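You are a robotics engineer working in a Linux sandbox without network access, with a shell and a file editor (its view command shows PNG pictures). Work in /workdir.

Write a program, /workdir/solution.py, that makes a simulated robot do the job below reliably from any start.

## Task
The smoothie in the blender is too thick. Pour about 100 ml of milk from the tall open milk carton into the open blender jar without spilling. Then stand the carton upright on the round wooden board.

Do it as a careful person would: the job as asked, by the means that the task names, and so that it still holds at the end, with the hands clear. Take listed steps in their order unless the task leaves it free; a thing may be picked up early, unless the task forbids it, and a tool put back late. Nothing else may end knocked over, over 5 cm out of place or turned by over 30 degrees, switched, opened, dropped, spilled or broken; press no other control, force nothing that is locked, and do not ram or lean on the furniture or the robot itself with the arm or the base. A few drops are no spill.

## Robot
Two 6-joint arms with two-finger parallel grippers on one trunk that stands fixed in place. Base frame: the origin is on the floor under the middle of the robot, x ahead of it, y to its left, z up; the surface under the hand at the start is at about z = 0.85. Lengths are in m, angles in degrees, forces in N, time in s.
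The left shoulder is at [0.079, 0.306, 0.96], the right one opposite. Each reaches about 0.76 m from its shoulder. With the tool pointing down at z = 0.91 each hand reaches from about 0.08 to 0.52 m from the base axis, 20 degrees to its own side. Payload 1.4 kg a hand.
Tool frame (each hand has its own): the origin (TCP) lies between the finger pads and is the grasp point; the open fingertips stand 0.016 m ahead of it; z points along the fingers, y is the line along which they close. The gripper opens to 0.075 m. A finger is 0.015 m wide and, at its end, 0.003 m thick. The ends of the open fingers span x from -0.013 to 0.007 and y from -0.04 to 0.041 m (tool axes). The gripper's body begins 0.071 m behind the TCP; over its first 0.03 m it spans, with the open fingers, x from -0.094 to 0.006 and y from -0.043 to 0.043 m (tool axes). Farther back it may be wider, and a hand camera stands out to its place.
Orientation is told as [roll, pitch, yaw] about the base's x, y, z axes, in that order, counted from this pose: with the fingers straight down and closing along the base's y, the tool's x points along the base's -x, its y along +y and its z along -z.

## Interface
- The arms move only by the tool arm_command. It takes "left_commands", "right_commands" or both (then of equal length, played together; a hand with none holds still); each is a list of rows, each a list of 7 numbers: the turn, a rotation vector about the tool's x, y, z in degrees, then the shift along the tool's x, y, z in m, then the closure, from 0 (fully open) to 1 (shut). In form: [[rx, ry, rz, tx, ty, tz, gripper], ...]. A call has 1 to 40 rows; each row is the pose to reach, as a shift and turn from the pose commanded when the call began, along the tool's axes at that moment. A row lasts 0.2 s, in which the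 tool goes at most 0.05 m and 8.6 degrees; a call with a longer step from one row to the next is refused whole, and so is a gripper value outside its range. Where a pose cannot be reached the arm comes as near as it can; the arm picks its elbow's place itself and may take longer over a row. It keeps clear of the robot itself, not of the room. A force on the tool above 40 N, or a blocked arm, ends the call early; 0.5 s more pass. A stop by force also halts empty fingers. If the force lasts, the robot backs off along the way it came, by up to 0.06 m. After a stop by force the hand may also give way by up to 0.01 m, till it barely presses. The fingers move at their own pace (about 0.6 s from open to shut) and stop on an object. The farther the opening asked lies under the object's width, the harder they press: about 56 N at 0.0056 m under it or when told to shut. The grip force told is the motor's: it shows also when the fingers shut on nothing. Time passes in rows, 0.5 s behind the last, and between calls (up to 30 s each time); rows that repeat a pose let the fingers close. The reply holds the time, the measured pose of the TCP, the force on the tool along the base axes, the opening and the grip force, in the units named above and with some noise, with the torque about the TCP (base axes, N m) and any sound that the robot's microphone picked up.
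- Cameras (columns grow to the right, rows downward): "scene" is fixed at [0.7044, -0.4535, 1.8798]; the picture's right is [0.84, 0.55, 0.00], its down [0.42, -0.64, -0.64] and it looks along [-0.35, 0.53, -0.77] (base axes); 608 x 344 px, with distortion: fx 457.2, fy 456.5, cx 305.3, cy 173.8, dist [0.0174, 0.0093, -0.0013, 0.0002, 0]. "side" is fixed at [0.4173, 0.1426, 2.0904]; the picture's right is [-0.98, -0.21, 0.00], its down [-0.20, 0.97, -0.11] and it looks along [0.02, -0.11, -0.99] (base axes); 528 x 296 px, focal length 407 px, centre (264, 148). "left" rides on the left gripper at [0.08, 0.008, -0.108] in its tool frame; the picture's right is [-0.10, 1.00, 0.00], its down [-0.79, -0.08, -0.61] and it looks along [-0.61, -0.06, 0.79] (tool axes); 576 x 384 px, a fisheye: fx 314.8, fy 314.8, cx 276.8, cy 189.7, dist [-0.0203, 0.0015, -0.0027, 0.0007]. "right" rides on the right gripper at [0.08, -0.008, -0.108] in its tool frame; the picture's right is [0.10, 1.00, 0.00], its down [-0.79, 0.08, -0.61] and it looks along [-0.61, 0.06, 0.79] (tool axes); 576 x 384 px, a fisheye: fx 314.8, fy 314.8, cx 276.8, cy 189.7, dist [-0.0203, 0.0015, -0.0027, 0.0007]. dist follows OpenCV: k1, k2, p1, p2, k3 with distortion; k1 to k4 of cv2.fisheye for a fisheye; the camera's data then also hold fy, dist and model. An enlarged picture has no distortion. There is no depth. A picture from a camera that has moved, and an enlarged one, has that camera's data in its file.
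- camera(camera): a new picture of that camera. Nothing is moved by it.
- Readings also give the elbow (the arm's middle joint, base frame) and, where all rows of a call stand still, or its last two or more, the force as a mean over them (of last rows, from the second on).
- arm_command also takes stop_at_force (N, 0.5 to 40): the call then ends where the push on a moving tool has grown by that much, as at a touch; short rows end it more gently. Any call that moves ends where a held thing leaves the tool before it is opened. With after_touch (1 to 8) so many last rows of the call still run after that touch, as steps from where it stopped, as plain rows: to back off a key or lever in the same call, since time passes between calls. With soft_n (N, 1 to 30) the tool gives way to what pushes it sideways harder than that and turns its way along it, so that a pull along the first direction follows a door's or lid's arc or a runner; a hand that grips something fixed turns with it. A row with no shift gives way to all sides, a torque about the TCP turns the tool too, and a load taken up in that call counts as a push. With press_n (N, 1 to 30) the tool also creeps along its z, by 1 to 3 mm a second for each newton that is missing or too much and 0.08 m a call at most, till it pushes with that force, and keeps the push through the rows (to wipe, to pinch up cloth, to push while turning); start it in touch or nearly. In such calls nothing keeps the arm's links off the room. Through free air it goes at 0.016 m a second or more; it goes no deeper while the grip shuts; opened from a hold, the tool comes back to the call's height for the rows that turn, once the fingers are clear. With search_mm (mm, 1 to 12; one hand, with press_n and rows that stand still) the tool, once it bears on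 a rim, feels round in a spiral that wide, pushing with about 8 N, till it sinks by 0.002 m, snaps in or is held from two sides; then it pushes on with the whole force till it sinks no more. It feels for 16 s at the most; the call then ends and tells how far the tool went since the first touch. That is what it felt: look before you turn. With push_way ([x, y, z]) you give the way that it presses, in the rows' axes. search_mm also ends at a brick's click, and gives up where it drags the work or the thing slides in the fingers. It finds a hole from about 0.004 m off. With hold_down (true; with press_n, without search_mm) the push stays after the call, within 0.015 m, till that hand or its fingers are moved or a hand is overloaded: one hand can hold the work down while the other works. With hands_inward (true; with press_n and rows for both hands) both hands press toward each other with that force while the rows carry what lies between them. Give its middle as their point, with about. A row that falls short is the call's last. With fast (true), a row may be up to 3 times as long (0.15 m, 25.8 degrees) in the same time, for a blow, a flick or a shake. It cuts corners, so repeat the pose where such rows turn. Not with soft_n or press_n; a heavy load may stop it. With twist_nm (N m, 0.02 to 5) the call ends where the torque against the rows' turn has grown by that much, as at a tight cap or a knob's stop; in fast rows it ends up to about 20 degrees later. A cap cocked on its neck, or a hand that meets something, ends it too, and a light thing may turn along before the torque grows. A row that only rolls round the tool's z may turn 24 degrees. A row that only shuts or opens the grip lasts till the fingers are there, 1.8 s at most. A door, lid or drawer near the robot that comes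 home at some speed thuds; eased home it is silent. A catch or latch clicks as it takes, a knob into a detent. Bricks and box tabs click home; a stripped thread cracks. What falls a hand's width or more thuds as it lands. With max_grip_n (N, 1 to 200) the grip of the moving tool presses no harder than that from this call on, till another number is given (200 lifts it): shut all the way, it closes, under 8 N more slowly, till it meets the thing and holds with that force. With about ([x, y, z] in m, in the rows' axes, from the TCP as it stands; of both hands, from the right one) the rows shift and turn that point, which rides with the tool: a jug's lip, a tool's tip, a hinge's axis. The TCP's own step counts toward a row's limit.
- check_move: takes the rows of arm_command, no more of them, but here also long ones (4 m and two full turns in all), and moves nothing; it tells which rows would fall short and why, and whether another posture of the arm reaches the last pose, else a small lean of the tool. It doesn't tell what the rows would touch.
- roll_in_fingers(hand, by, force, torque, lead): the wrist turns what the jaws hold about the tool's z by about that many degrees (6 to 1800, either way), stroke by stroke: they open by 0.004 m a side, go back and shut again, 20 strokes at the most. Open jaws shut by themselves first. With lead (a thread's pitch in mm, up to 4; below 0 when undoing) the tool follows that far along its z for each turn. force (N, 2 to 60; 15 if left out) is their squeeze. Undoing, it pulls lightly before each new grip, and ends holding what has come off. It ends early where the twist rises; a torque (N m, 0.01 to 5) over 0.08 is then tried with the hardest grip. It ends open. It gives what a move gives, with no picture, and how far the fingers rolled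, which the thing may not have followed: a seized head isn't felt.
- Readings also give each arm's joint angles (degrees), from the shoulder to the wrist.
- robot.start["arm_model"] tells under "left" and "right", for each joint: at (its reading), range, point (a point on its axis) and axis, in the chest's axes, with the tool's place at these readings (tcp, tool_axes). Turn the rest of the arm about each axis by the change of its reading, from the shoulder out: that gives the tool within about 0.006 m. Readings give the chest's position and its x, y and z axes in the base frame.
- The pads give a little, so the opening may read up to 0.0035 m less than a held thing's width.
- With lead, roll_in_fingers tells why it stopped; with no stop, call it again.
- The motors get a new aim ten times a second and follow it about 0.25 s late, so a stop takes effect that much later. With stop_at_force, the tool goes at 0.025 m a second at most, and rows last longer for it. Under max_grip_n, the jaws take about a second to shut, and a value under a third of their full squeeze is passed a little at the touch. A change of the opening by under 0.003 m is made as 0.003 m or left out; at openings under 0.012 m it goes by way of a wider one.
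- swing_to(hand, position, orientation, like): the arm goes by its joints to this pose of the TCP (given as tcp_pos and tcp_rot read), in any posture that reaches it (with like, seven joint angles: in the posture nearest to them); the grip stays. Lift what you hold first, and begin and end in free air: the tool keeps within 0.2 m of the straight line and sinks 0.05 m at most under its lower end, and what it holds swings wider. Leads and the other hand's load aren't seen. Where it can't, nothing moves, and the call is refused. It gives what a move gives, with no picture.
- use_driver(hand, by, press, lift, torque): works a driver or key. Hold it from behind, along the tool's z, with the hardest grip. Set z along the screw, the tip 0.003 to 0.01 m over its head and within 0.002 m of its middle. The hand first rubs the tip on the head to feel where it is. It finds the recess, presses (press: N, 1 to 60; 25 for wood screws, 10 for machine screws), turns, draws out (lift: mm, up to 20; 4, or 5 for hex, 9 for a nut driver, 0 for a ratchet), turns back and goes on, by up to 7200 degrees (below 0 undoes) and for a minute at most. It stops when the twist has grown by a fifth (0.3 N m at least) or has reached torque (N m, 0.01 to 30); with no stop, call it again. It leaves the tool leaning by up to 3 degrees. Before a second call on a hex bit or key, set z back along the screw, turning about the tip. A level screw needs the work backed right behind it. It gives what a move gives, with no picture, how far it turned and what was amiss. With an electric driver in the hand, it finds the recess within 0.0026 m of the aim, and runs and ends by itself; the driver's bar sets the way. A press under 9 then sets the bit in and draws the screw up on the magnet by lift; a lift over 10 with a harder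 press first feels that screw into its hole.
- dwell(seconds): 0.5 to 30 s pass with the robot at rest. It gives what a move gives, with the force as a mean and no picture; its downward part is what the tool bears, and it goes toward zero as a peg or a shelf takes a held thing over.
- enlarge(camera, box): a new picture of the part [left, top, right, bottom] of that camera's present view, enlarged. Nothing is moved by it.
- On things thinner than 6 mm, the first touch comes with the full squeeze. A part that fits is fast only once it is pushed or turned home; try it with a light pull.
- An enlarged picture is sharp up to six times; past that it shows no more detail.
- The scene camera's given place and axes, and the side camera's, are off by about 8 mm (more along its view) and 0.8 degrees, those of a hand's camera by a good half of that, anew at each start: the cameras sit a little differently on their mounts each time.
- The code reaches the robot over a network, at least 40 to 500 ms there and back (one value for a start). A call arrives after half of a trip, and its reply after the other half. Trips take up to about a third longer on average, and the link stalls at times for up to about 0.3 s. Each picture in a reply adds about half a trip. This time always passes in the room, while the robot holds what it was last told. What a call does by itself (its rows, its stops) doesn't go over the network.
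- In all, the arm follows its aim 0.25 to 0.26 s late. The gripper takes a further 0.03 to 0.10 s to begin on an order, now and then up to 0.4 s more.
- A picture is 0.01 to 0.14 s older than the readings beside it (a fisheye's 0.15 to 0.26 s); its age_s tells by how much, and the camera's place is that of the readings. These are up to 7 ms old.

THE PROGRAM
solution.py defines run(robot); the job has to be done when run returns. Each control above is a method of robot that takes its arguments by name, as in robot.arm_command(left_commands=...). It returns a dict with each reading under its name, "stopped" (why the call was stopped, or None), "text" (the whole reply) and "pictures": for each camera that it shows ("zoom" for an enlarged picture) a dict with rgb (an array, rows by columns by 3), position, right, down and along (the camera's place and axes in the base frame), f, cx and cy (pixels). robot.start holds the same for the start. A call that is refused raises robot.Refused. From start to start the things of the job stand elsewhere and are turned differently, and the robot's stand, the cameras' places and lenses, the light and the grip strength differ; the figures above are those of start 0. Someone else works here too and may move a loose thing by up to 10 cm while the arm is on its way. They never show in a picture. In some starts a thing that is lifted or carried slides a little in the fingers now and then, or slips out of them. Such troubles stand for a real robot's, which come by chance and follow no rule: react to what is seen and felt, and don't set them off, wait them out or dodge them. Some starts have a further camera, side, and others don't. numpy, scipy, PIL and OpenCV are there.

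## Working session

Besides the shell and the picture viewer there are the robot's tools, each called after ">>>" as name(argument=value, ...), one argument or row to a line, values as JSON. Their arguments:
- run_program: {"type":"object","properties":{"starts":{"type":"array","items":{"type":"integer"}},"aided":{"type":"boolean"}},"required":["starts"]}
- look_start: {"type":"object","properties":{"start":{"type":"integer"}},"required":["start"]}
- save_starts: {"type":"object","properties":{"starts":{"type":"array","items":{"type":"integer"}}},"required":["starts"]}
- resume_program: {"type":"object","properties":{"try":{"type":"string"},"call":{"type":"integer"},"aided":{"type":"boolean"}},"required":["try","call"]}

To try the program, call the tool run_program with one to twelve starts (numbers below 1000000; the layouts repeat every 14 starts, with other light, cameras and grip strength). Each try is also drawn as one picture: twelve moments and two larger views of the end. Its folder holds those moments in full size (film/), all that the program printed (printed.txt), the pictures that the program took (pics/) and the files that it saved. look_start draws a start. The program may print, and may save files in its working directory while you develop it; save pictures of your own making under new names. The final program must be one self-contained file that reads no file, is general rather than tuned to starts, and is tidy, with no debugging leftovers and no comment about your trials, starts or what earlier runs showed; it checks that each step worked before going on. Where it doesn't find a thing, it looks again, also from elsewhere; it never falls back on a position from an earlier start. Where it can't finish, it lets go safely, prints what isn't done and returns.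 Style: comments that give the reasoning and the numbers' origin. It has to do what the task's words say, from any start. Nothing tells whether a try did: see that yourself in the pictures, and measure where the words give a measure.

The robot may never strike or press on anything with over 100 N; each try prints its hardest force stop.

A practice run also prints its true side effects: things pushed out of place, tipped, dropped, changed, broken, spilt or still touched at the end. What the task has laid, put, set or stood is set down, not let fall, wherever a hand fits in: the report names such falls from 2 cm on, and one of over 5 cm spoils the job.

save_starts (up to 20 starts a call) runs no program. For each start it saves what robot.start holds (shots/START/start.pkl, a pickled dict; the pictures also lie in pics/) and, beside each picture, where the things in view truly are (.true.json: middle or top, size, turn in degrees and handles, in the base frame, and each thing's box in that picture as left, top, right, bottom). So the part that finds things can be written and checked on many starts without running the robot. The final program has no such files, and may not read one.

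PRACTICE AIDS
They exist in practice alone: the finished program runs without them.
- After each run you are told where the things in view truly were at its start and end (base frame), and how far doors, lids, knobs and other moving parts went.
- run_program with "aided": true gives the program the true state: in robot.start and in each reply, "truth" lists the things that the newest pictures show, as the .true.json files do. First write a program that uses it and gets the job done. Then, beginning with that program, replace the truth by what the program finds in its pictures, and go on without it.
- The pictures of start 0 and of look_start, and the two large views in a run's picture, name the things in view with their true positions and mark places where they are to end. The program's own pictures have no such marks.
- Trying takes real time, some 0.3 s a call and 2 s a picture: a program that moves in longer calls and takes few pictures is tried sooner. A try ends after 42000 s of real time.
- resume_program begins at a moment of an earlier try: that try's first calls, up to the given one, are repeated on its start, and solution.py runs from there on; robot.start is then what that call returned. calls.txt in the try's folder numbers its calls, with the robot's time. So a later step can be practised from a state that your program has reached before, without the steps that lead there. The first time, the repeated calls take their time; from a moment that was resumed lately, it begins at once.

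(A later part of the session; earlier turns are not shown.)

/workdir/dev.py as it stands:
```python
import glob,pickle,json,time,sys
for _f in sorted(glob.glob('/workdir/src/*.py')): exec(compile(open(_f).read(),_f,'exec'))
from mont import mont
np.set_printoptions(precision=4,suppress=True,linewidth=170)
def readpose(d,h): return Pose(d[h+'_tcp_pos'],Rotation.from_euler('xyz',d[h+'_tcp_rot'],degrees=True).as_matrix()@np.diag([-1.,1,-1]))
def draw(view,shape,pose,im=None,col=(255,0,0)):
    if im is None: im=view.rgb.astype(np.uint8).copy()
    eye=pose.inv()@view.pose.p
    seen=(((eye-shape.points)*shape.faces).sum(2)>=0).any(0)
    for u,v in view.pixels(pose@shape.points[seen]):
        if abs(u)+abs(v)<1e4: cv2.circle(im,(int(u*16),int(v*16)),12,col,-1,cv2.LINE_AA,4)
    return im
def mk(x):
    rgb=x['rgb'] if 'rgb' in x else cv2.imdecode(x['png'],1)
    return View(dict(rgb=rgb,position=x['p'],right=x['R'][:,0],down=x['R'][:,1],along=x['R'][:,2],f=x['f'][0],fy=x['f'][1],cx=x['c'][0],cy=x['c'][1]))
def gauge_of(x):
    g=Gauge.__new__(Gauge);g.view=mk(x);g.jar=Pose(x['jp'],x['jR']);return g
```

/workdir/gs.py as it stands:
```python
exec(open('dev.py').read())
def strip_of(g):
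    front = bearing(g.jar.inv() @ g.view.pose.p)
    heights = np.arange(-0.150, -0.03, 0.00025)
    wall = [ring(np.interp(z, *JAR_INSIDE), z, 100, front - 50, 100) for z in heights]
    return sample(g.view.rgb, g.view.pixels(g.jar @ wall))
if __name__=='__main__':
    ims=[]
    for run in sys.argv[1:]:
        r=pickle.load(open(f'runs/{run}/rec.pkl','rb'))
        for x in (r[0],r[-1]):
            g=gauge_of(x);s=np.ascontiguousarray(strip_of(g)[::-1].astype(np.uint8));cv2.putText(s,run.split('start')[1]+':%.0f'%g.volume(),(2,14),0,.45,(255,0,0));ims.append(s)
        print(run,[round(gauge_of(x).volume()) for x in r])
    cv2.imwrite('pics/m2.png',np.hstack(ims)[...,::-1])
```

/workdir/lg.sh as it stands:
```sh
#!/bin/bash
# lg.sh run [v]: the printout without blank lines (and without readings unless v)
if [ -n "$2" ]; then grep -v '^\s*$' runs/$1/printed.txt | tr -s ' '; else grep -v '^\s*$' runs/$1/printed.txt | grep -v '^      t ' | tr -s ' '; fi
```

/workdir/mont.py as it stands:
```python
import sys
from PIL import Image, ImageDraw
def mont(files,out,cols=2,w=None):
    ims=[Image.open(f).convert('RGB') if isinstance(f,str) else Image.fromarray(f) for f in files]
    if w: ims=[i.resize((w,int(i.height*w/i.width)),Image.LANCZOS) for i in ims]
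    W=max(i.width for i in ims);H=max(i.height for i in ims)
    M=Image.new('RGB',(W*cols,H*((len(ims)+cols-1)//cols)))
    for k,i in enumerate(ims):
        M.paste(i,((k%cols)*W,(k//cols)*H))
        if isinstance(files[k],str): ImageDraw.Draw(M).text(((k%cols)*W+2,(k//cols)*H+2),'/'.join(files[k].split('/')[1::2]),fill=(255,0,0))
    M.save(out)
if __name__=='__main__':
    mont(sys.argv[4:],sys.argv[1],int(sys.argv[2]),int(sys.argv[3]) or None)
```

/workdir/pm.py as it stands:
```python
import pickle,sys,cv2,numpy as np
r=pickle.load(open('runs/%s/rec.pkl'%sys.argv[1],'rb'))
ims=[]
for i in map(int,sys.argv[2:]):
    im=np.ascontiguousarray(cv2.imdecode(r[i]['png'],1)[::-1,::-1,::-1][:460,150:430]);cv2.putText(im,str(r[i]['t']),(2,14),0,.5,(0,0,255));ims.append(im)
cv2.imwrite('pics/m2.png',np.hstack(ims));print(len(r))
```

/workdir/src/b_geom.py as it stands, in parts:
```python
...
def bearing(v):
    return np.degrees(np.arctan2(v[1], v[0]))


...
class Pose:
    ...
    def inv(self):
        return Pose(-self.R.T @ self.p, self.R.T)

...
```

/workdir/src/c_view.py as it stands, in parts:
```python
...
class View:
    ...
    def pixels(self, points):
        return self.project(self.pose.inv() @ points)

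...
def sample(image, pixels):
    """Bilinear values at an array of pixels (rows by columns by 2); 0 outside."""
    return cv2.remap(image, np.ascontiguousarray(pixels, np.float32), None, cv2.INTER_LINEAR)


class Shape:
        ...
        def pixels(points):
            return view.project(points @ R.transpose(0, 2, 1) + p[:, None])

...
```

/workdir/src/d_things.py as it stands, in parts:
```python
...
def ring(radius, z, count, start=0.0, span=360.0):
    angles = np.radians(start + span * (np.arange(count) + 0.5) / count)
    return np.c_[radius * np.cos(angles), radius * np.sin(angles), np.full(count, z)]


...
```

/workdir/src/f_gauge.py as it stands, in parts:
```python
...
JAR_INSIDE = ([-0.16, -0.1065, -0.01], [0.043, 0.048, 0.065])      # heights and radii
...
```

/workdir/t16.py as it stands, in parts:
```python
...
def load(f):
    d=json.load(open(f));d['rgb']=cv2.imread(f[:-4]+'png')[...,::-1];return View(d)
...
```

>>> run_program(
  starts=[36,25,6,24,5,3],
  aided=true,
)

```text
start 36: the program ran to its end; ended at 188 s after 124 calls; force stops 0; side effects: none; picture: runs/022_start36/film.png
truly, at the start (base frame, m): milk carton middle [0.424, -0.218, 0.966], turned -112.0 degrees; blender jar middle [0.687, -0.08, 1.068], turned -90.0 degrees; round wooden board middle [0.432, 0.184, 0.865], turned 178.0 degrees; blender speed dial middle [0.617, -0.129, 0.89], turned to 0.0 degrees (shut 0.0, open 100.0); blender base middle [0.688, -0.081, 0.919], turned -90.0 degrees; tall glass middle [0.64, 0.33, 0.918], turned -90.0 degrees; top drawer middle [0.558, 0.5, 0.728], slid to 0.0 (shut 0.0, open 0.475); plastic milk jug middle [0.661, 0.205, 0.925], turned 120.0 degrees; blender cord middle [0.698, -0.632, 0.863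]; microwave door middle [0.851, -0.481, 0.984], turned to 0.0 degrees (shut 0.0, open 100.0); lid middle [0.87, -0.12, 0.855], turned -90.0 degrees; spoon middle [0.67, 0.43, 0.859], turned 4.0 degrees; second drawer middle [0.558, 0.5, 0.596], slid to 0.0 (shut 0.0, open 0.475); right cupboard door middle [0.359, -0.399, 0.481], turned to 0.0 degrees (shut 0.0, open 108.0)
truly, at the end (base frame, m): milk carton middle [0.46, 0.199, 0.996], turned -39.0 degrees; blender jar middle [0.688, -0.081, 1.068], turned -88.0 degrees; round wooden board middle [0.432, 0.184, 0.865], turned 178.0 degrees
truly, parts that move: blender speed dial turns from 0 (shut) to 100 (open) degrees: 0 at the start, 0 to 0 on the way, 0 at the end; top drawer slides from 0 (shut) to 475 (open) mm: 0 at the start, 0 to 0 on the way, 0 at the end; microwave door turns from 0 (shut) to 100 (open) degrees: 0 at the start, 0 to 0 on the way, 0 at the end; second drawer slides from 0 (shut) to 475 (open) mm: 0 at the start, 0 to 0 on the way, 0 at the end; right cupboard door turns from 0 (shut) to 108 (open) degrees: 0 at the start, 0 to 0 on the way, 0 at the end; pulse button slides from 0 (shut) to 3 (open) mm: -0 at the start, -0 to -0 on the way, -0 at the end; food processor dial turns from 0 (shut) to 60 (open) degrees: 0 at the start, 0 to 0 on the way, 0 at the end

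start 25: the program ran to its end; ended at 137 s after 102 calls; force stops 0; side effects: none; picture: runs/022_start25/film.png
truly, at the start (base frame, m): milk carton middle [0.423, -0.085, 0.966], turned -175.0 degrees; blender jar middle [0.637, -0.03, 1.068], turned -90.0 degrees; round wooden board middle [0.37, 0.132, 0.865], turned -180.0 degrees; tall glass middle [0.59, 0.38, 0.918], turned -90.0 degrees; plastic milk jug middle [0.611, 0.255, 0.925], turned 120.0 degrees; blender speed dial middle [0.567, -0.079, 0.89], turned to 0.0 degrees (shut 0.0, open 100.0); spoon middle [0.62, 0.48, 0.859], turned 4.0 degrees; tall glass middle [0.71, 0.35, 0.918], turned -90.0 degrees; top drawer middle [0.508, 0.55, 0.728], slid to 0.0 (shut 0.0, open 0.475); blender base middle [0.638, -0.031, 0.919], turned -90.0 degrees; blender cord middle [0.648, -0.582, 0.863]; tall glass middle [0.78, 0.255, 0.918], turned -90.0 degrees; second drawer middle [0.508, 0.55, 0.596], slid to 0.0 (shut 0.0, open 0.475); right cupboard door middle [0.309, -0.349, 0.481], turned to 0.0 degrees (shut 0.0, open 108.0); kitchen scale tare button middle [0.577, 0.681, 0.869], slid to -0.0 (shut 0.0, open 0.002); microwave door middle [0.801, -0.431, 0.984], turned to 0.0 degrees (shut 0.0, open 100.0)
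truly, at the end (base frame, m): milk carton middle [0.388, 0.163, 0.996], turned -124.0 degrees; blender jar middle [0.638, -0.03, 1.068], turned -90.0 degrees; round wooden board middle [0.37, 0.132, 0.865], turned -180.0 degrees; tall glass middle [0.59, 0.38, 0.918], turned -90.0 degrees
truly, parts that move: blender speed dial turns from 0 (shut) to 100 (open) degrees: 0 at the start, 0 to 0 on the way, 0 at the end; top drawer slides from 0 (shut) to 475 (open) mm: 0 at the start, 0 to 0 on the way, 0 at the end; second drawer slides from 0 (shut) to 475 (open) mm: 0 at the start, 0 to 0 on the way, 0 at the end; right cupboard door turns from 0 (shut) to 108 (open) degrees: 0 at the start, 0 to 0 on the way, 0 at the end; kitchen scale tare button slides from 0 (shut) to 2 (open) mm: -0 at the start, -0 to -0 on the way, -0 at the end; microwave door turns from 0 (shut) to 100 (open) degrees: 0 at the start, 0 to 0 on the way, 0 at the end; pulse button slides from 0 (shut) to 3 (open) mm: -0 at the start, -0 to -0 on the way, -0 at the end; food processor dial turns from 0 (shut) to 60 (open) degrees: 0 at the start, 0 to 0 on the way, 0 at the end

start 6: the program ran to its end; ended at 219 s after 150 calls; force stops 0; side effects: none; picture: runs/022_start6/film.png
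truly, at the start (base frame, m): milk carton middle [0.505, -0.264, 0.966], turned -113.0 degrees; blender jar middle [0.637, 0.02, 1.068], turned -90.0 degrees; round wooden board middle [0.41, 0.2, 0.865], turned -90.0 degrees; tall glass middle [0.59, 0.43, 0.918], turned -90.0 degrees; plastic milk jug middle [0.611, 0.305, 0.925], turned 120.0 degrees; top drawer middle [0.508, 0.6, 0.728], slid to 0.0 (shut 0.0, open 0.475); spoon middle [0.62, 0.53, 0.859], turned 4.0 degrees; tall glass middle [0.71, 0.4, 0.918], turned -90.0 degrees; second drawer middle [0.508, 0.6, 0.596], slid to 0.0 (shut 0.0, open 0.475); blender speed dial middle [0.567, -0.029, 0.89], turned to 0.0 degrees (shut 0.0, open 100.0); kitchen scale tare button middle [0.577, 0.731, 0.869], slid to -0.0 (shut 0.0, open 0.002); right cupboard door middle [0.309, -0.299, 0.481], turned to 0.0 degrees (shut 0.0, open 108.0); tall glass middle [0.78, 0.305, 0.918], turned -90.0 degrees; blender cord middle [0.648, -0.532, 0.863]; frozen banana chunk middle [0.785, 0.584, 0.865], turned -15.0 degrees; frozen banana chunk middle [0.804, 0.549, 0.868], turned -140.0 degrees
truly, at the end (base frame, m): milk carton middle [0.41, 0.198, 0.996], turned -37.0 degrees; blender jar middle [0.638, 0.019, 1.068], turned -90.0 degrees; round wooden board middle [0.41, 0.2, 0.865], turned -90.0 degrees; tall glass middle [0.59, 0.43, 0.918], turned -90.0 degrees
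truly, parts that move: top drawer slides from 0 (shut) to 475 (open) mm: 0 at the start, 0 to 0 on the way, 0 at the end; second drawer slides from 0 (shut) to 475 (open) mm: 0 at the start, 0 to 0 on the way, 0 at the end; blender speed dial turns from 0 (shut) to 100 (open) degrees: 0 at the start, 0 to 0 on the way, 0 at the end; kitchen scale tare button slides from 0 (shut) to 2 (open) mm: -0 at the start, -0 to -0 on the way, -0 at the end; right cupboard door turns from 0 (shut) to 108 (open) degrees: 0 at the start, 0 to 0 on the way, 0 at the end; microwave door turns from 0 (shut) to 100 (open) degrees: 0 at the start, 0 to 0 on the way, 0 at the end; microwave timer dial turns from 0 (shut) to 300 (open) degrees: 0 at the start, 0 to 0 on the way, 0 at the end; microwave power dial turns from 0 (shut) to 180 (open) degrees: 180 at the start, 180 to 180 on the way, 180 at the end

start 24: the program ran to its end; ended at 157 s after 108 calls; force stops 0; side effects: none; picture: runs/022_start24/film.png
truly, at the start (base frame, m): milk carton middle [0.496, -0.085, 0.966], turned 83.0 degrees; blender jar middle [0.637, -0.03, 1.068], turned -90.0 degrees; round wooden board middle [0.382, 0.195, 0.865], turned 92.0 degrees; tall glass middle [0.59, 0.38, 0.918], turned -90.0 degrees; top drawer middle [0.508, 0.55, 0.728], slid to 0.0 (shut 0.0, open 0.475); blender speed dial middle [0.567, -0.079, 0.89], turned to 0.0 degrees (shut 0.0, open 100.0); spoon middle [0.62, 0.48, 0.859], turned 4.0 degrees; plastic milk jug middle [0.611, 0.255, 0.925], turned 120.0 degrees; tall glass middle [0.71, 0.35, 0.918], turned -90.0 degrees; kitchen scale tare button middle [0.577, 0.681, 0.869], slid to -0.0 (shut 0.0, open 0.002); second drawer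 middle [0.508, 0.55, 0.596], slid to 0.0 (shut 0.0, open 0.475); blender base middle [0.638, -0.031, 0.919], turned -90.0 degrees; blender cord middle [0.648, -0.582, 0.863]; right cupboard door middle [0.309, -0.349, 0.481], turned to 0.0 degrees (shut 0.0, open 108.0); frozen banana chunk middle [0.785, 0.534, 0.865], turned -15.0 degrees; tall glass middle [0.78, 0.255, 0.918], turned -90.0 degrees
truly, at the end (base frame, m): milk carton middle [0.403, 0.179, 0.996], turned 141.0 degrees; blender jar middle [0.637, -0.03, 1.068], turned -90.0 degrees; round wooden board middle [0.382, 0.195, 0.865], turned 92.0 degrees; tall glass middle [0.59, 0.38, 0.918], turned -90.0 degrees
truly, parts that move: top drawer slides from 0 (shut) to 475 (open) mm: 0 at the start, 0 to 0 on the way, 0 at the end; blender speed dial turns from 0 (shut) to 100 (open) degrees: 0 at the start, 0 to 0 on the way, 0 at the end; kitchen scale tare button slides from 0 (shut) to 2 (open) mm: -0 at the start, -0 to -0 on the way, -0 at the end; second drawer slides from 0 (shut) to 475 (open) mm: 0 at the start, 0 to 0 on the way, 0 at the end; right cupboard door turns from 0 (shut) to 108 (open) degrees: 0 at the start, 0 to 0 on the way, 0 at the end; microwave door turns from 0 (shut) to 100 (open) degrees: 0 at the start, 0 to 0 on the way, 0 at the end; food processor dial turns from 0 (shut) to 60 (open) degrees: 0 at the start, 0 to 0 on the way, 0 at the end; pulse button slides from 0 (shut) to 3 (open) mm: -0 at the start, -0 to -0 on the way, -0 at the end

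start 5: the program ran to its end; ended at 140 s after 124 calls; force stops 0; side effects: none; picture: runs/022_start5/film.png
truly, at the start (base frame, m): milk carton middle [0.481, -0.135, 0.966], turned -130.0 degrees; blender jar middle [0.637, -0.03, 1.068], turned -90.0 degrees; round wooden board middle [0.41, 0.15, 0.865], turned -90.0 degrees; blender speed dial middle [0.567, -0.079, 0.89], turned to 0.0 degrees (shut 0.0, open 100.0); tall glass middle [0.59, 0.38, 0.918], turned -90.0 degrees; plastic milk jug middle [0.611, 0.255, 0.925], turned 120.0 degrees; top drawer middle [0.508, 0.55, 0.728], slid to 0.0 (shut 0.0, open 0.475); blender base middle [0.638, -0.031, 0.919], turned -90.0 degrees; blender cord middle [0.648, -0.582, 0.863]; spoon middle [0.62, 0.48, 0.859], turned 4.0 degrees; tall glass middle [0.71, 0.35, 0.918], turned -90.0 degrees; right cupboard door middle [0.309, -0.349, 0.481], turned to 0.0 degrees (shut 0.0, open 108.0); second drawer middle [0.508, 0.55, 0.596], slid to 0.0 (shut 0.0, open 0.475); microwave door middle [0.801, -0.431, 0.984], turned to 0.0 degrees (shut 0.0, open 100.0)
truly, at the end (base frame, m): milk carton middle [0.434, 0.122, 0.996], turned -131.0 degrees; blender jar middle [0.638, -0.03, 1.068], turned -90.0 degrees; round wooden board middle [0.41, 0.15, 0.865], turned -90.0 degrees; tall glass middle [0.59, 0.38, 0.918], turned -90.0 degrees
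truly, parts that move: blender speed dial turns from 0 (shut) to 100 (open) degrees: 0 at the start, 0 to 0 on the way, 0 at the end; top drawer slides from 0 (shut) to 475 (open) mm: 0 at the start, 0 to 0 on the way, 0 at the end; right cupboard door turns from 0 (shut) to 108 (open) degrees: 0 at the start, 0 to 0 on the way, 0 at the end; second drawer slides from 0 (shut) to 475 (open) mm: 0 at the start, 0 to 0 on the way, 0 at the end; microwave door turns from 0 (shut) to 100 (open) degrees: 0 at the start, 0 to 0 on the way, 0 at the end; pulse button slides from 0 (shut) to 3 (open) mm: -0 at the start, -0 to -0 on the way, -0 at the end; food processor dial turns from 0 (shut) to 60 (open) degrees: 0 at the start, 0 to 0 on the way, 0 at the end

start 3: the program ran to its end; ended at 151 s after 125 calls; force stops 0; side effects: none; picture: runs/022_start3/film.png
truly, at the start (base frame, m): milk carton middle [0.481, -0.245, 0.966], turned -123.0 degrees; blender jar middle [0.637, -0.03, 1.068], turned -90.0 degrees; round wooden board middle [0.377, 0.151, 0.865], turned 91.0 degrees; tall glass middle [0.59, 0.38, 0.918], turned -90.0 degrees; top drawer middle [0.508, 0.55, 0.728], slid to 0.0 (shut 0.0, open 0.475); spoon middle [0.62, 0.48, 0.859], turned 4.0 degrees; plastic milk jug middle [0.611, 0.255, 0.925], turned 120.0 degrees; tall glass middle [0.71, 0.35, 0.918], turned -90.0 degrees; kitchen scale tare button middle [0.577, 0.681, 0.869], slid to -0.0 (shut 0.0, open 0.002); blender speed dial middle [0.567, -0.079, 0.89], turned to 0.0 degrees (shut 0.0, open 100.0); second drawer middle [0.508, 0.55, 0.596], slid to 0.0 (shut 0.0, open 0.475); right cupboard door middle [0.309, -0.349, 0.481], turned to 0.0 degrees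 (shut 0.0, open 108.0); frozen banana chunk middle [0.785, 0.534, 0.865], turned -15.0 degrees; blender base middle [0.638, -0.031, 0.919], turned -90.0 degrees; tall glass middle [0.78, 0.255, 0.918], turned -90.0 degrees; frozen banana chunk middle [0.804, 0.499, 0.868], turned -140.0 degrees
truly, at the end (base frame, m): milk carton middle [0.394, 0.133, 0.996], turned -40.0 degrees; blender jar middle [0.638, -0.03, 1.068], turned -90.0 degrees; round wooden board middle [0.377, 0.151, 0.865], turned 91.0 degrees; tall glass middle [0.59, 0.38, 0.918], turned -90.0 degrees
truly, parts that move: top drawer slides from 0 (shut) to 475 (open) mm: 0 at the start, 0 to 0 on the way, 0 at the end; kitchen scale tare button slides from 0 (shut) to 2 (open) mm: -0 at the start, -0 to -0 on the way, -0 at the end; blender speed dial turns from 0 (shut) to 100 (open) degrees: 0 at the start, 0 to 0 on the way, 0 at the end; second drawer slides from 0 (shut) to 475 (open) mm: 0 at the start, 0 to 0 on the way, 0 at the end; right cupboard door turns from 0 (shut) to 108 (open) degrees: 0 at the start, 0 to 0 on the way, 0 at the end; microwave door turns from 0 (shut) to 100 (open) degrees: 0 at the start, 0 to 0 on the way, 0 at the end; pulse button slides from 0 (shut) to 3 (open) mm: -0 at the start, -0 to -0 on the way, -0 at the end; food processor dial turns from 0 (shut) to 60 (open) degrees: 0 at the start, 0 to 0 on the way, 0 at the end
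```

```bash
cd /workdir && export OMP_NUM_THREADS=1; for s in 36 25 6 24 5 3; do echo == $s; ./lg.sh 022_start$s | grep -E 'Trouble|CRASH|About|Not done'; ./lg.sh 022_start$s | sed -n '/> let_flow/,/> leave_jar/p' | grep -E '> tip|volume|cut_off' | sed 's/> tip /T/; s/= volume \([0-9]*\)[.0-9]* t /\1@/; s/> cut_off/CUT/' | tr '\n' ' '; echo; done
```

```text
== 36
About 117 ml of milk went into the jar.
T62.0 349@83.7 T66.6 349@85.8 T70.0 351@87.7 T72.5 351@89.6 T74.5 344@91.4 T76.0 340@93.2 T77.3 362@95.0 T78.4 359@96.8 T79.3 373@98.6 T80.0 390@100.4 T80.6 402@102.3 T81.2 417@104.1 T81.6 419@106.0 T82.2 429@107.8 T82.8 431@109.6 T83.5 459@111.4 CUT T71.5 469@113.8 
== 25
About 97 ml of milk went into the jar.
T77.0 346@66.7 T78.1 351@68.0 T79.1 351@69.2 T79.9 360@70.5 T80.6 366@71.7 T81.3 386@72.9 T81.9 405@74.1 T82.1 425@75.3 CUT T70.1 441@77.7 T82.1 CUT T70.1 449@83.9 
== 6
Trouble: the carton slides in the fingers instead of rising.
About 93 ml of milk went into the jar.
T62.0 353@144.8 T66.6 351@146.6 T70.0 353@148.4 T72.5 351@150.0 T74.5 349@151.5 T76.0 351@153.1 T77.3 359@154.8 T78.4 375@156.4 T79.2 392@158.0 T79.8 411@159.6 T80.2 433@161.2 CUT T68.2 447@163.8 
== 24
About 93 ml of milk went into the jar.
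T75.5 344@76.2 T76.9 344@77.8 T78.0 344@79.5 T79.0 344@81.1 T79.8 344@82.8 T80.6 333@84.4 T81.4 333@86.0 T82.2 330@87.6 T83.0 360@89.3 T83.8 371@90.9 T84.4 388@92.5 T84.8 411@94.1 T85.0 431@95.8 CUT T73.0 439@98.0 
== 5
About 108 ml of milk went into the jar.
T71.2 349@72.5 T73.4 349@73.6 T75.2 349@74.8 T76.6 349@76.0 T77.8 349@77.2 T78.8 349@78.3 T79.7 340@79.7 T80.5 346@80.8 T81.3 348@82.0 T82.1 362@83.1 T82.9 377@84.3 T83.4 390@85.4 T83.7 398@86.6 T83.9 423@87.8 T84.1 447@88.9 CUT T72.1 461@90.9 
== 3
About 111 ml of milk went into the jar.
T72.4 349@69.2 T74.4 351@70.6 T76.0 349@71.9 T77.3 349@73.3 T78.4 349@74.7 T79.3 349@76.0 T80.1 349@77.4 T80.9 349@78.8 T81.7 349@80.1 T82.5 349@81.5 T83.3 349@82.8 T84.1 351@84.2 T85.0 335@85.5 T85.8 349@86.8 T86.6 368@88.2 T87.4 360@89.6 T88.1 388@91.0 T88.6 396@92.3 T89.0 409@93.7 T89.5 431@95.1 CUT T77.5 459@97.1 
```

```bash
cd /workdir && export OMP_NUM_THREADS=1; python3 gs.py 022_start36 022_start25 022_start6 022_start24 022_start5 022_start3
```

```text
022_start36 [352, 350, 350, 352, 350, 350, 350, 350, 350, 352, 352, 345, 341, 363, 359, 374, 391, 402, 417, 419, 429, 431, 459, 469]
022_start25 [352, 354, 354, 354, 354, 346, 352, 352, 361, 366, 387, 406, 425, 441, 449]
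022_start6 [354, 354, 354, 354, 352, 354, 354, 352, 354, 352, 350, 352, 359, 376, 393, 412, 433, 447]
022_start24 [346, 346, 345, 345, 345, 345, 345, 345, 345, 345, 334, 334, 330, 361, 372, 389, 412, 431, 439]
022_start5 [354, 350, 350, 350, 350, 350, 350, 350, 350, 350, 350, 350, 341, 346, 348, 363, 378, 391, 398, 423, 447, 461]
022_start3 [348, 354, 352, 350, 350, 352, 350, 350, 350, 350, 350, 350, 350, 350, 350, 352, 336, 350, 368, 361, 389, 396, 410, 431, 459]
```

View /workdir/pics/m2.png

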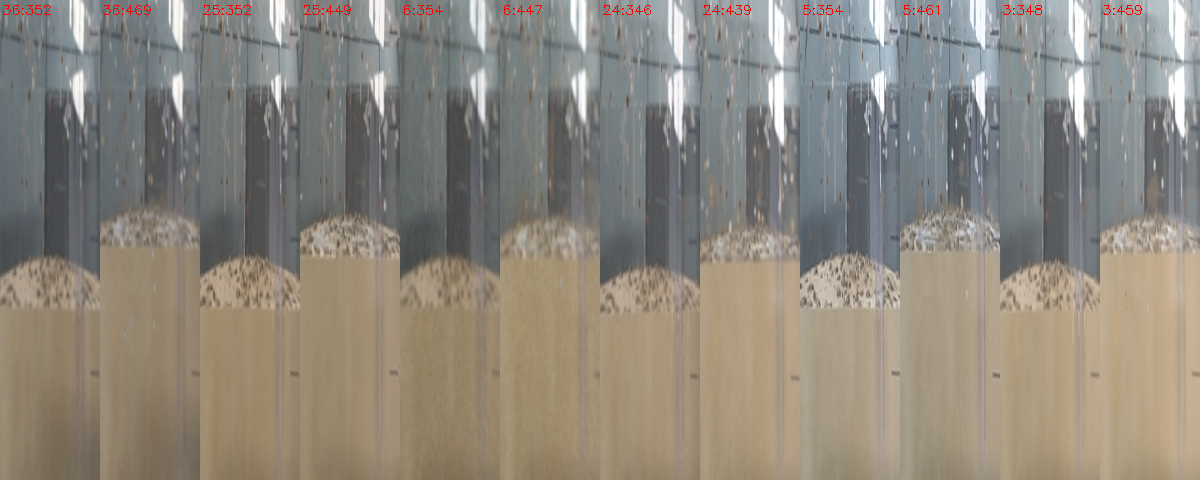

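```bash
cd /workdir && export OMP_NUM_THREADS=1; python3 - <<'E'
import glob,re,numpy as np
for f in sorted(glob.glob('runs/*/printed.txt')):
    L=[l for l in open(f) if l.strip()]
    first=None;moved=None;lag=0
    for l in L:
        m=re.search(r'TRUE \[([^\]]*)\]',l)
        if m:
            c=np.array([float(x) for x in m.group(1).replace(',',' ').split()])
            w=float(re.search(r' w ([\d.]+)',l).group(1))
            if first is None:first=c
            if ' right ' in l and w<0.07 and moved is None:moved=np.linalg.norm(c-first)
        m=re.search(r'LAG \d [\d.]+ (\d+)',l)
        if m:lag=max(lag,int(m.group(1)))
    if moved is not None and (moved>0.008 or f>'runs/022'):print(f.split('/')[1],'moved %.3f'%moved,'lag',lag, 'side' if glob.glob(f.replace('printed.txt','pics/*side*')) else '')
E
ls shots | head -30; for s in $(ls shots); do ls shots/$s/pics | grep -q side || echo -n "noside:$s "; done
```

```text
022_start24 moved 0.001 lag 73 side
022_start25 moved 0.001 lag 66 side
022_start3 moved 0.001 lag 69 side
022_start36 moved 0.001 lag 105 side
022_start5 moved 0.002 lag 84 side
022_start6 moved 0.001 lag 91 side
0
1
10
11
12
13
14
15
16
17
18
19
2
3
4
5
6
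7
8
9
```

View /workdir/runs/022_start36/film.png

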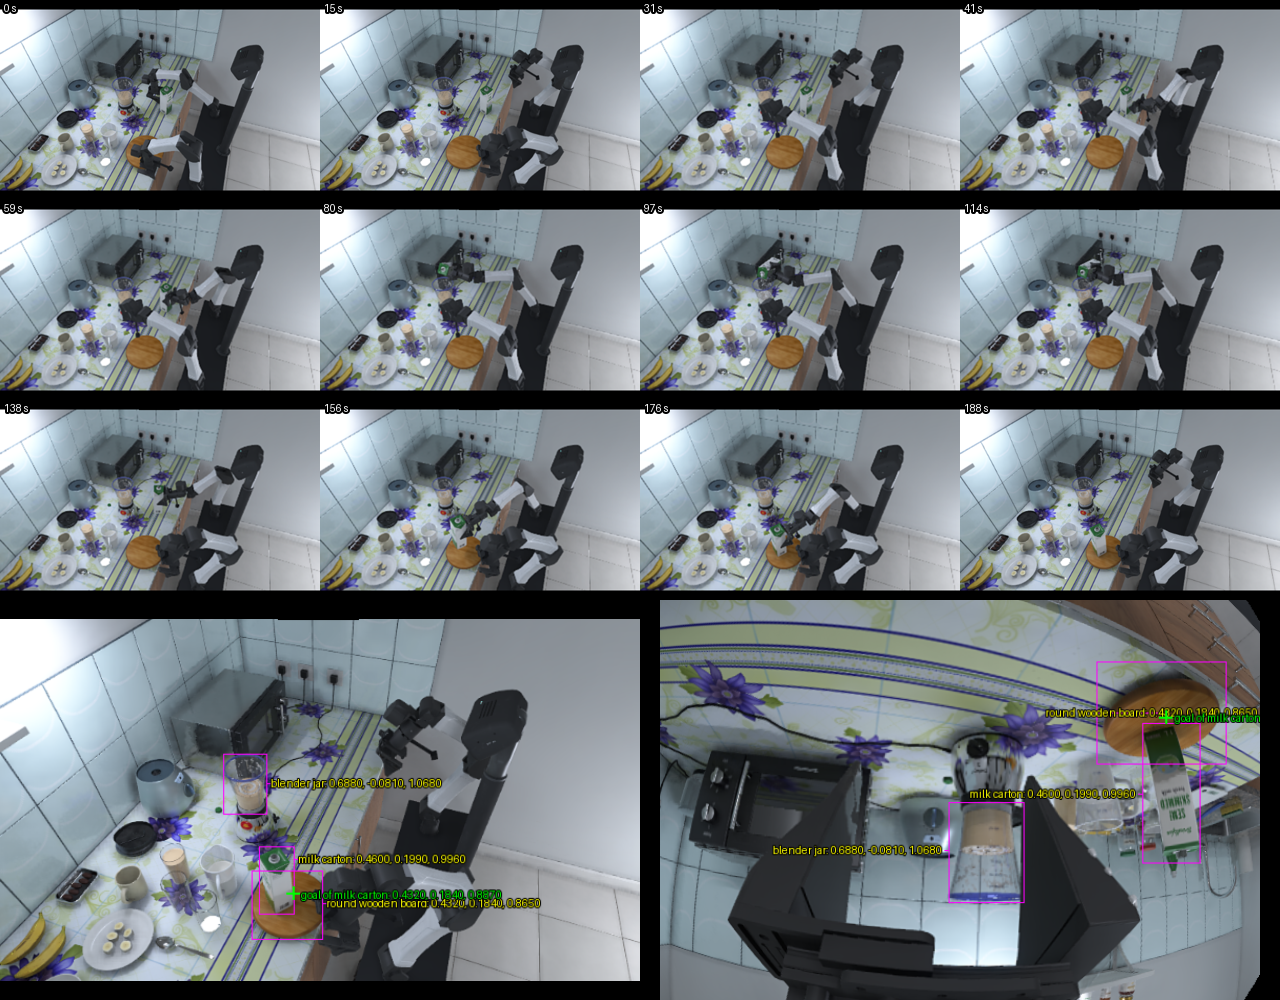

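```bash
cd /workdir && export OMP_NUM_THREADS=1; python3 pm.py 022_start36 4 7 14 22 23
```

```text
24
```

View /workdir/pics/m2.png

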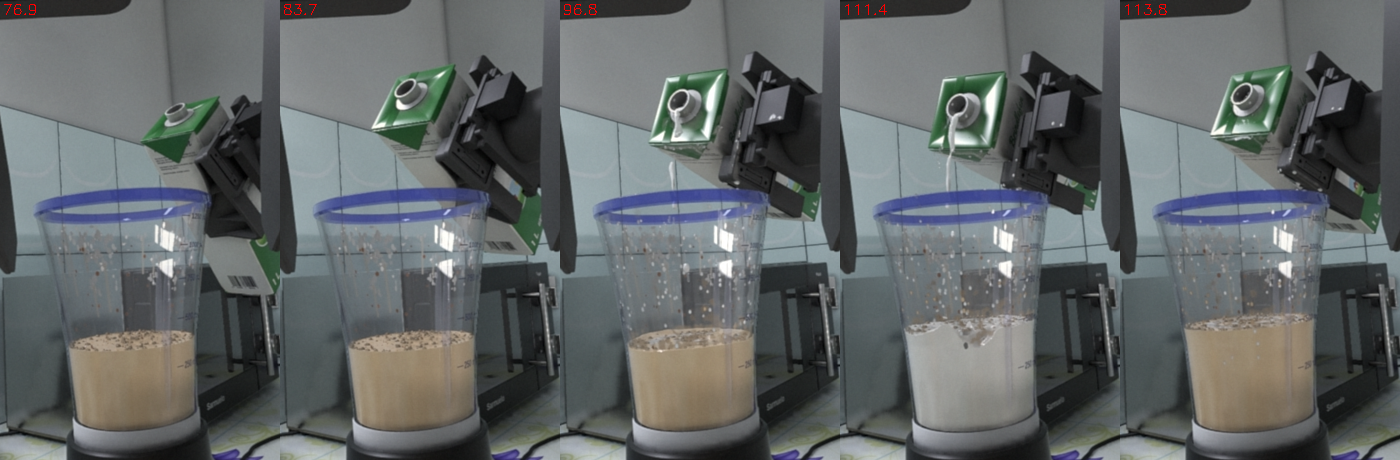

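```bash
cd /workdir && export OMP_NUM_THREADS=1; cat > jt.py <<'E'
exec(open('dev.py').read())
for run in sys.argv[1:]:
    r=pickle.load(open(f'runs/{run}/rec.pkl','rb'));ref=None;out=[]
    for x in r:
        g=gauge_of(x)
        front = bearing(g.jar.inv() @ g.view.pose.p)
        wall=[ring(np.interp(z,*JAR_INSIDE),z,240,front-60,60) for z in np.arange(-0.055,-0.012,0.00025)]
        s=sample(g.view.rgb,g.view.pixels(g.jar@wall));s=s[...,0]-s[...,2]
        if ref is None:ref=s[10:-10,30:-30]
        m=cv2.matchTemplate(s,ref,cv2.TM_CCOEFF_NORMED);j,i=np.unravel_index(m.argmax(),m.shape)
        out.append('%.0f:%.1f'%(x['t'],(i-30)/4))
    print(run,*out)
E
python3 jt.py 022_start36 022_start6 022_start3
```

```text
022_start36 31:0.0 66:-0.2 72:-0.2 75:-0.2 77:-0.5 80:-0.5 82:-0.5 84:-0.5 86:-0.2 88:0.5 90:0.8 91:0.8 93:1.0 95:1.2 97:1.2 99:1.2 100:1.2 102:1.2 104:1.2 106:1.2 108:1.2 110:1.2 111:1.2 114:1.0
022_start6 28:0.0 97:-0.2 132:0.2 139:0.2 141:0.2 143:0.5 145:0.5 147:0.5 148:0.5 150:0.5 152:0.5 153:0.5 155:0.5 156:0.8 158:0.5 160:0.8 161:0.5 164:0.8
022_start3 26:0.0 59:0.5 65:0.5 67:0.0 69:0.2 71:0.5 72:0.5 73:0.5 75:0.5 76:0.5 77:0.5 79:0.5 80:0.8 82:0.8 83:0.8 84:0.8 86:0.8 87:0.8 88:0.8 90:0.8 91:0.0 92:-0.5 94:0.0 95:0.8 97:0.8
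```

```bash
cd /workdir && grep -n -E ' (8[5-9]|9[0-5])\.[0-9]' runs/022_start36/calls.txt | cut -c1-90 | head -14; cat > solution.py <<'E'
import numpy as np
def run(robot):
    for name in ('side','scene'):
        p=robot.camera(camera=name)['pictures'][name]
        d=np.array([0.66,-0.14,1.17])-p['position']
        u=p['cx']+p['f']*(d@p['right'])/(d@p['along']);v=p['cy']+p['f']*(d@p['down'])/(d@p['along'])
        robot.enlarge(camera=name,box=[int(max(u-70,0)),int(max(v-60,0)),int(u+70),int(v+60)])
    robot.camera(camera='right')
    robot.enlarge(camera='left',box=[170,140,290,260])
E
./lg.sh 022_start36 v | sed -n '/> let_flow/,/> leave_jar/p' | grep -E ' right ' | cut -c1-170 | head -12
```

```text
57:57 85.8 s arm_command
58:58 86.0 s enlarge
59:59 87.7 s arm_command
60:60 88.1 s enlarge
61:61 89.6 s arm_command
62:62 89.9 s enlarge
63:63 91.4 s arm_command
64:64 91.7 s enlarge
65:65 93.2 s arm_command
66:66 93.5 s enlarge
67:67 95.0 s arm_command
68:68 95.3 s enlarge
 t 83.7 right [ 0.665 -0.201 1.217] q [ 21.2 31.9 63.7 -11.2 124.4 -61.4] F [4.8, 1.9, -3.7] w 0.0662 TRUE [0.683, -0.187, 1.202] 60
 t 85.8 right [ 0.665 -0.201 1.223] q [ 21.3 31.9 65.4 -15.7 124.3 -66.7] F [8.7, 3.1, -2.6] w 0.0662 TRUE [0.684, -0.187, 1.206] 64
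 t 87.7 right [ 0.664 -0.202 1.226] q [ 21.2 32. 66.7 -19.2 124.1 -70.5] F [2.3, 0.5, -6.6] w 0.0662 TRUE [0.685, -0.188, 1.21] 67
 t 89.6 right [ 0.664 -0.202 1.229] q [ 21.3 32. 67.2 -20.5 124. -73.4] F [6.2, 2.8, -2.6] w 0.0662 TRUE [0.684, -0.188, 1.212] 70
 t 91.4 right [ 0.663 -0.202 1.23 ] q [ 21.3 31.9 67.8 -21.6 123.9 -75.7] F [3.8, 1.0, -5.1] w 0.0662 TRUE [0.684, -0.187, 1.213] 72
 t 93.2 right [ 0.663 -0.201 1.232] q [ 21.4 31.9 68.4 -23. 123.6 -77.4] F [4.5, 0.7, -1.4] w 0.0662 TRUE [0.684, -0.187, 1.215] 73
 t 95.0 right [ 0.663 -0.202 1.233] q [ 21.3 31.9 68.7 -23.6 123.4 -78.7] F [-0.9, -0.3, -5.9] w 0.0662 TRUE [0.684, -0.186, 1.215] 74
 t 96.8 right [ 0.663 -0.203 1.234] q [ 21.2 31.8 68.9 -23.9 123.2 -80.2] F [5.0, 0.8, -4.3] w 0.0662 TRUE [0.683, -0.186, 1.216] 76
 t 98.6 right [ 0.662 -0.203 1.236] q [ 21.2 31.7 69.1 -24.4 123.1 -81.1] F [6.7, 2.1, -2.7] w 0.0662 TRUE [0.683, -0.186, 1.217] 77
 t 100.4 right [ 0.662 -0.203 1.236] q [ 21.2 31.7 69.4 -25.2 123. -81.9] F [1.8, 0.6, -6.1] w 0.0662 TRUE [0.683, -0.186, 1.218] 77
 t 102.3 right [ 0.662 -0.203 1.237] q [ 21.2 31.7 69.5 -25.4 122.9 -82.3] F [7.7, 2.1, -2.4] w 0.0662 TRUE [0.683, -0.186, 1.218] 77
 t 104.1 right [ 0.662 -0.203 1.238] q [ 21.2 31.7 69.8 -26. 122.7 -83.4] F [6.7, 1.6, -4.1] w 0.0662 TRUE [0.683, -0.186, 1.219] 78
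```

>>> resume_program(
  try="022_start36",
  call=61,
  aided=true,
)

```text
start 36: the program ran to its end; ended at 92 s after 6 calls; force stops 0; side effects: milk carton tipped; milk carton is still touched; jar is still touched; picture: runs/023_start36/film.png
truly, at the start (base frame, m): milk carton middle [0.424, -0.218, 0.966], turned -112.0 degrees; blender jar middle [0.687, -0.08, 1.068], turned -90.0 degrees; round wooden board middle [0.432, 0.184, 0.865], turned 178.0 degrees; blender speed dial middle [0.617, -0.129, 0.89], turned to 0.0 degrees (shut 0.0, open 100.0); blender base middle [0.688, -0.081, 0.919], turned -90.0 degrees; tall glass middle [0.64, 0.33, 0.918], turned -90.0 degrees; top drawer middle [0.558, 0.5, 0.728], slid to 0.0 (shut 0.0, open 0.475); plastic milk jug middle [0.661, 0.205, 0.925], turned 120.0 degrees; blender cord middle [0.698, -0.632, 0.863]; microwave door middle [0.851, -0.481, 0.984], turned to 0.0 degrees (shut 0.0, open 100.0); lid middle [0.87, -0.12, 0.855], turned -90.0 degrees; spoon middle [0.67, 0.43, 0.859], turned 4.0 degrees; second drawer middle [0.558, 0.5, 0.596], slid to 0.0 (shut 0.0, open 0.475); right cupboard door middle [0.359, -0.399, 0.481], turned to 0.0 degrees (shut 0.0, open 108.0)
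truly, at the end (base frame, m): milk carton middle [0.684, -0.188, 1.212], turned -118.0 degrees; blender jar middle [0.688, -0.081, 1.068], turned -88.0 degrees; round wooden board middle [0.432, 0.184, 0.865], turned 178.0 degrees; plastic milk jug middle [0.661, 0.205, 0.925], turned 120.0 degrees; blender base middle [0.688, -0.081, 0.919], turned -90.0 degrees; tall glass middle [0.64, 0.33, 0.918], turned -90.0 degrees; blender speed dial middle [0.617, -0.129, 0.89], turned to 0.0 degrees (shut 0.0, open 100.0); tall glass middle [0.76, 0.3, 0.918], turned -90.0 degrees; tall glass middle [0.83, 0.205, 0.918], turned -90.0 degrees; microwave door middle [0.851, -0.481, 0.984], turned to 0.0 degrees (shut 0.0, open 100.0); lid middle [0.87, -0.12, 0.855], turned -90.0 degrees; pulse button middle [1.021, -0.123, 0.976], slid to -0.0 (shut 0.0, open 0.003); food processor dial middle [0.99, -0.129, 0.923], turned to 0.0 degrees (shut 0.0, open 60.0); spoon middle [0.67, 0.43, 0.859], turned 4.0 degrees
truly, parts that move: blender speed dial turns from 0 (shut) to 100 (open) degrees: 0 at the start, 0 to 0 on the way, 0 at the end; top drawer slides from 0 (shut) to 475 (open) mm: 0 at the start, 0 to 0 on the way, 0 at the end; microwave door turns from 0 (shut) to 100 (open) degrees: 0 at the start, 0 to 0 on the way, 0 at the end; second drawer slides from 0 (shut) to 475 (open) mm: 0 at the start, 0 to 0 on the way, 0 at the end; right cupboard door turns from 0 (shut) to 108 (open) degrees: 0 at the start, 0 to 0 on the way, 0 at the end; pulse button slides from 0 (shut) to 3 (open) mm: -0 at the start, -0 to -0 on the way, -0 at the end; food processor dial turns from 0 (shut) to 60 (open) degrees: 0 at the start, 0 to 0 on the way, 0 at the end
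```

```bash
cd /workdir && ls runs/023_start36/pics; python3 - <<'E'
import cv2,glob,numpy as np
fs=sorted(glob.glob('runs/023_start36/pics/*zoom.png'))[-3:]
ims=[cv2.imread(f) for f in fs];print(fs,[i.shape for i in ims])
ims=[cv2.resize(i,(int(i.shape[1]*480/i.shape[0]),480)) for i in ims];ims[2]=ims[2][::-1,::-1]
cv2.imwrite('pics/m2.png',(255*(np.hstack(ims)/255)**.7).astype(np.uint8))
E
```

```text
076_side.json
076_side.png
077_zoom.json
077_zoom.png
078_scene.json
078_scene.png
079_zoom.json
079_zoom.png
080_right.json
080_right.png
081_zoom.json
081_zoom.png
['runs/023_start36/pics/077_zoom.png', 'runs/023_start36/pics/079_zoom.png', 'runs/023_start36/pics/081_zoom.png'] [(296, 528, 3), (346, 608, 3), (576, 576, 3)]
```

View /workdir/pics/m2.png

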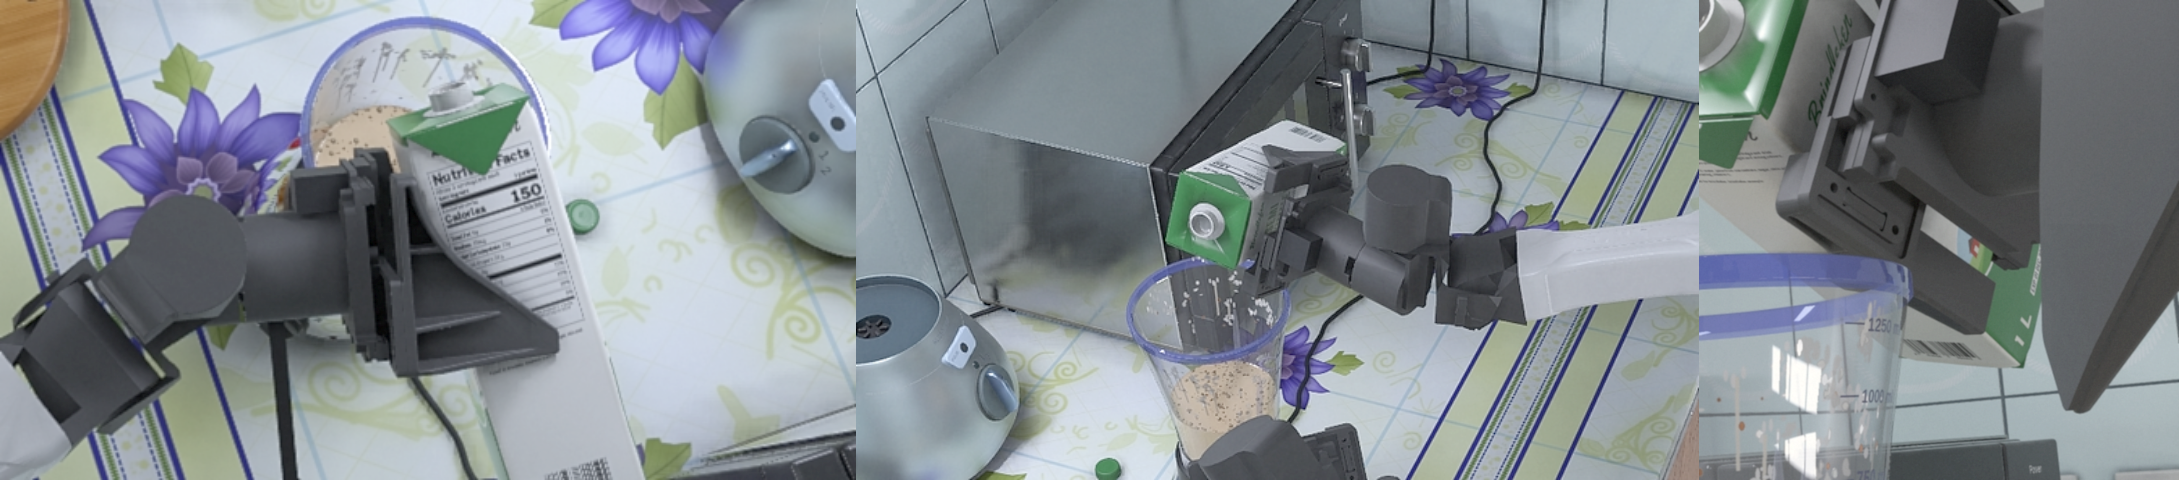

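```bash
cd /workdir && cat dev.py; ./lg.sh 022_start36 | grep -E 'held|spout_miss|wrist' | head -14; cat runs/023_start36/pics/081_zoom.json | head -c 700
```

```text
import glob,pickle,json,time,sys
for _f in sorted(glob.glob('/workdir/src/*.py')): exec(compile(open(_f).read(),_f,'exec'))
from mont import mont
np.set_printoptions(precision=4,suppress=True,linewidth=170)
def readpose(d,h): return Pose(d[h+'_tcp_pos'],Rotation.from_euler('xyz',d[h+'_tcp_rot'],degrees=True).as_matrix()@np.diag([-1.,1,-1]))
def draw(view,shape,pose,im=None,col=(255,0,0)):
    if im is None: im=view.rgb.astype(np.uint8).copy()
    eye=pose.inv()@view.pose.p
    seen=(((eye-shape.points)*shape.faces).sum(2)>=0).any(0)
    for u,v in view.pixels(pose@shape.points[seen]):
        if abs(u)+abs(v)<1e4: cv2.circle(im,(int(u*16),int(v*16)),12,col,-1,cv2.LINE_AA,4)
    return im
def mk(x):
    rgb=x['rgb'] if 'rgb' in x else cv2.imdecode(x['png'],1)
    return View(dict(rgb=rgb,position=x['p'],right=x['R'][:,0],down=x['R'][:,1],along=x['R'][:,2],f=x['f'][0],fy=x['f'][1],cx=x['c'][0],cy=x['c'][1]))
def gauge_of(x):
    g=Gauge.__new__(Gauge);g.view=mk(x);g.jar=Pose(x['jp'],x['jR']);return g
= held [-6.225 -1.345 -0.273] [ 0.401 -0.718 -0.144]
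= held [-4.449 -1.168 -0.024] [-0.03 2.053 -0.187]
= wrist [5.65 2.609]
= held [-5.511 -0.953 0.213] [-0.239 1.176 -0.285]
= held [-5.511 -0.953 12.337] [-0.239 1.176 -0.285]
FIT 16 spout_miss e0.45 c0.69 [19.1 4.2 15.3] [-0.1 -1.2 2.5]
= spout_miss [0.015 0.014 0.009] t 72.4
FIT 17 spout_miss e0.45 c0.78 [ 2.8 13.4 -2.9] [-0.9 -1.2 2.7]
= spout_miss [ 0.007 0.001 -0.01 ] t 74.8
FIT 18 spout_miss e0.44 c0.77 [ 1. -0.2 2.4] [-0.8 -1.6 2.5]
= spout_miss [-0.001 0. 0.001] t 76.9
FIT 19 spout_miss e0.52 c0.72 [-4.9 -5.5 7.6] [ 0.5 -0.8 2.7]
= spout_miss [-0.006 0.001 0.01 ] t 79.8
FIT 20 spout_miss e0.51 c0.66 [-3.1 4. 5.1] [ 0.8 -0.8 2.2]
{"position": [0.4449, 0.2209, 1.1081], "right": [0.7961, 0.6013, 0.0698], "down": [-0.1517, 0.0866, 0.9846], "along": [0.5859, -0.7944, 0.1602], "f": 1427.8, "cx": 514.5, "cy": 237.1, "age_s": 0.191}
```

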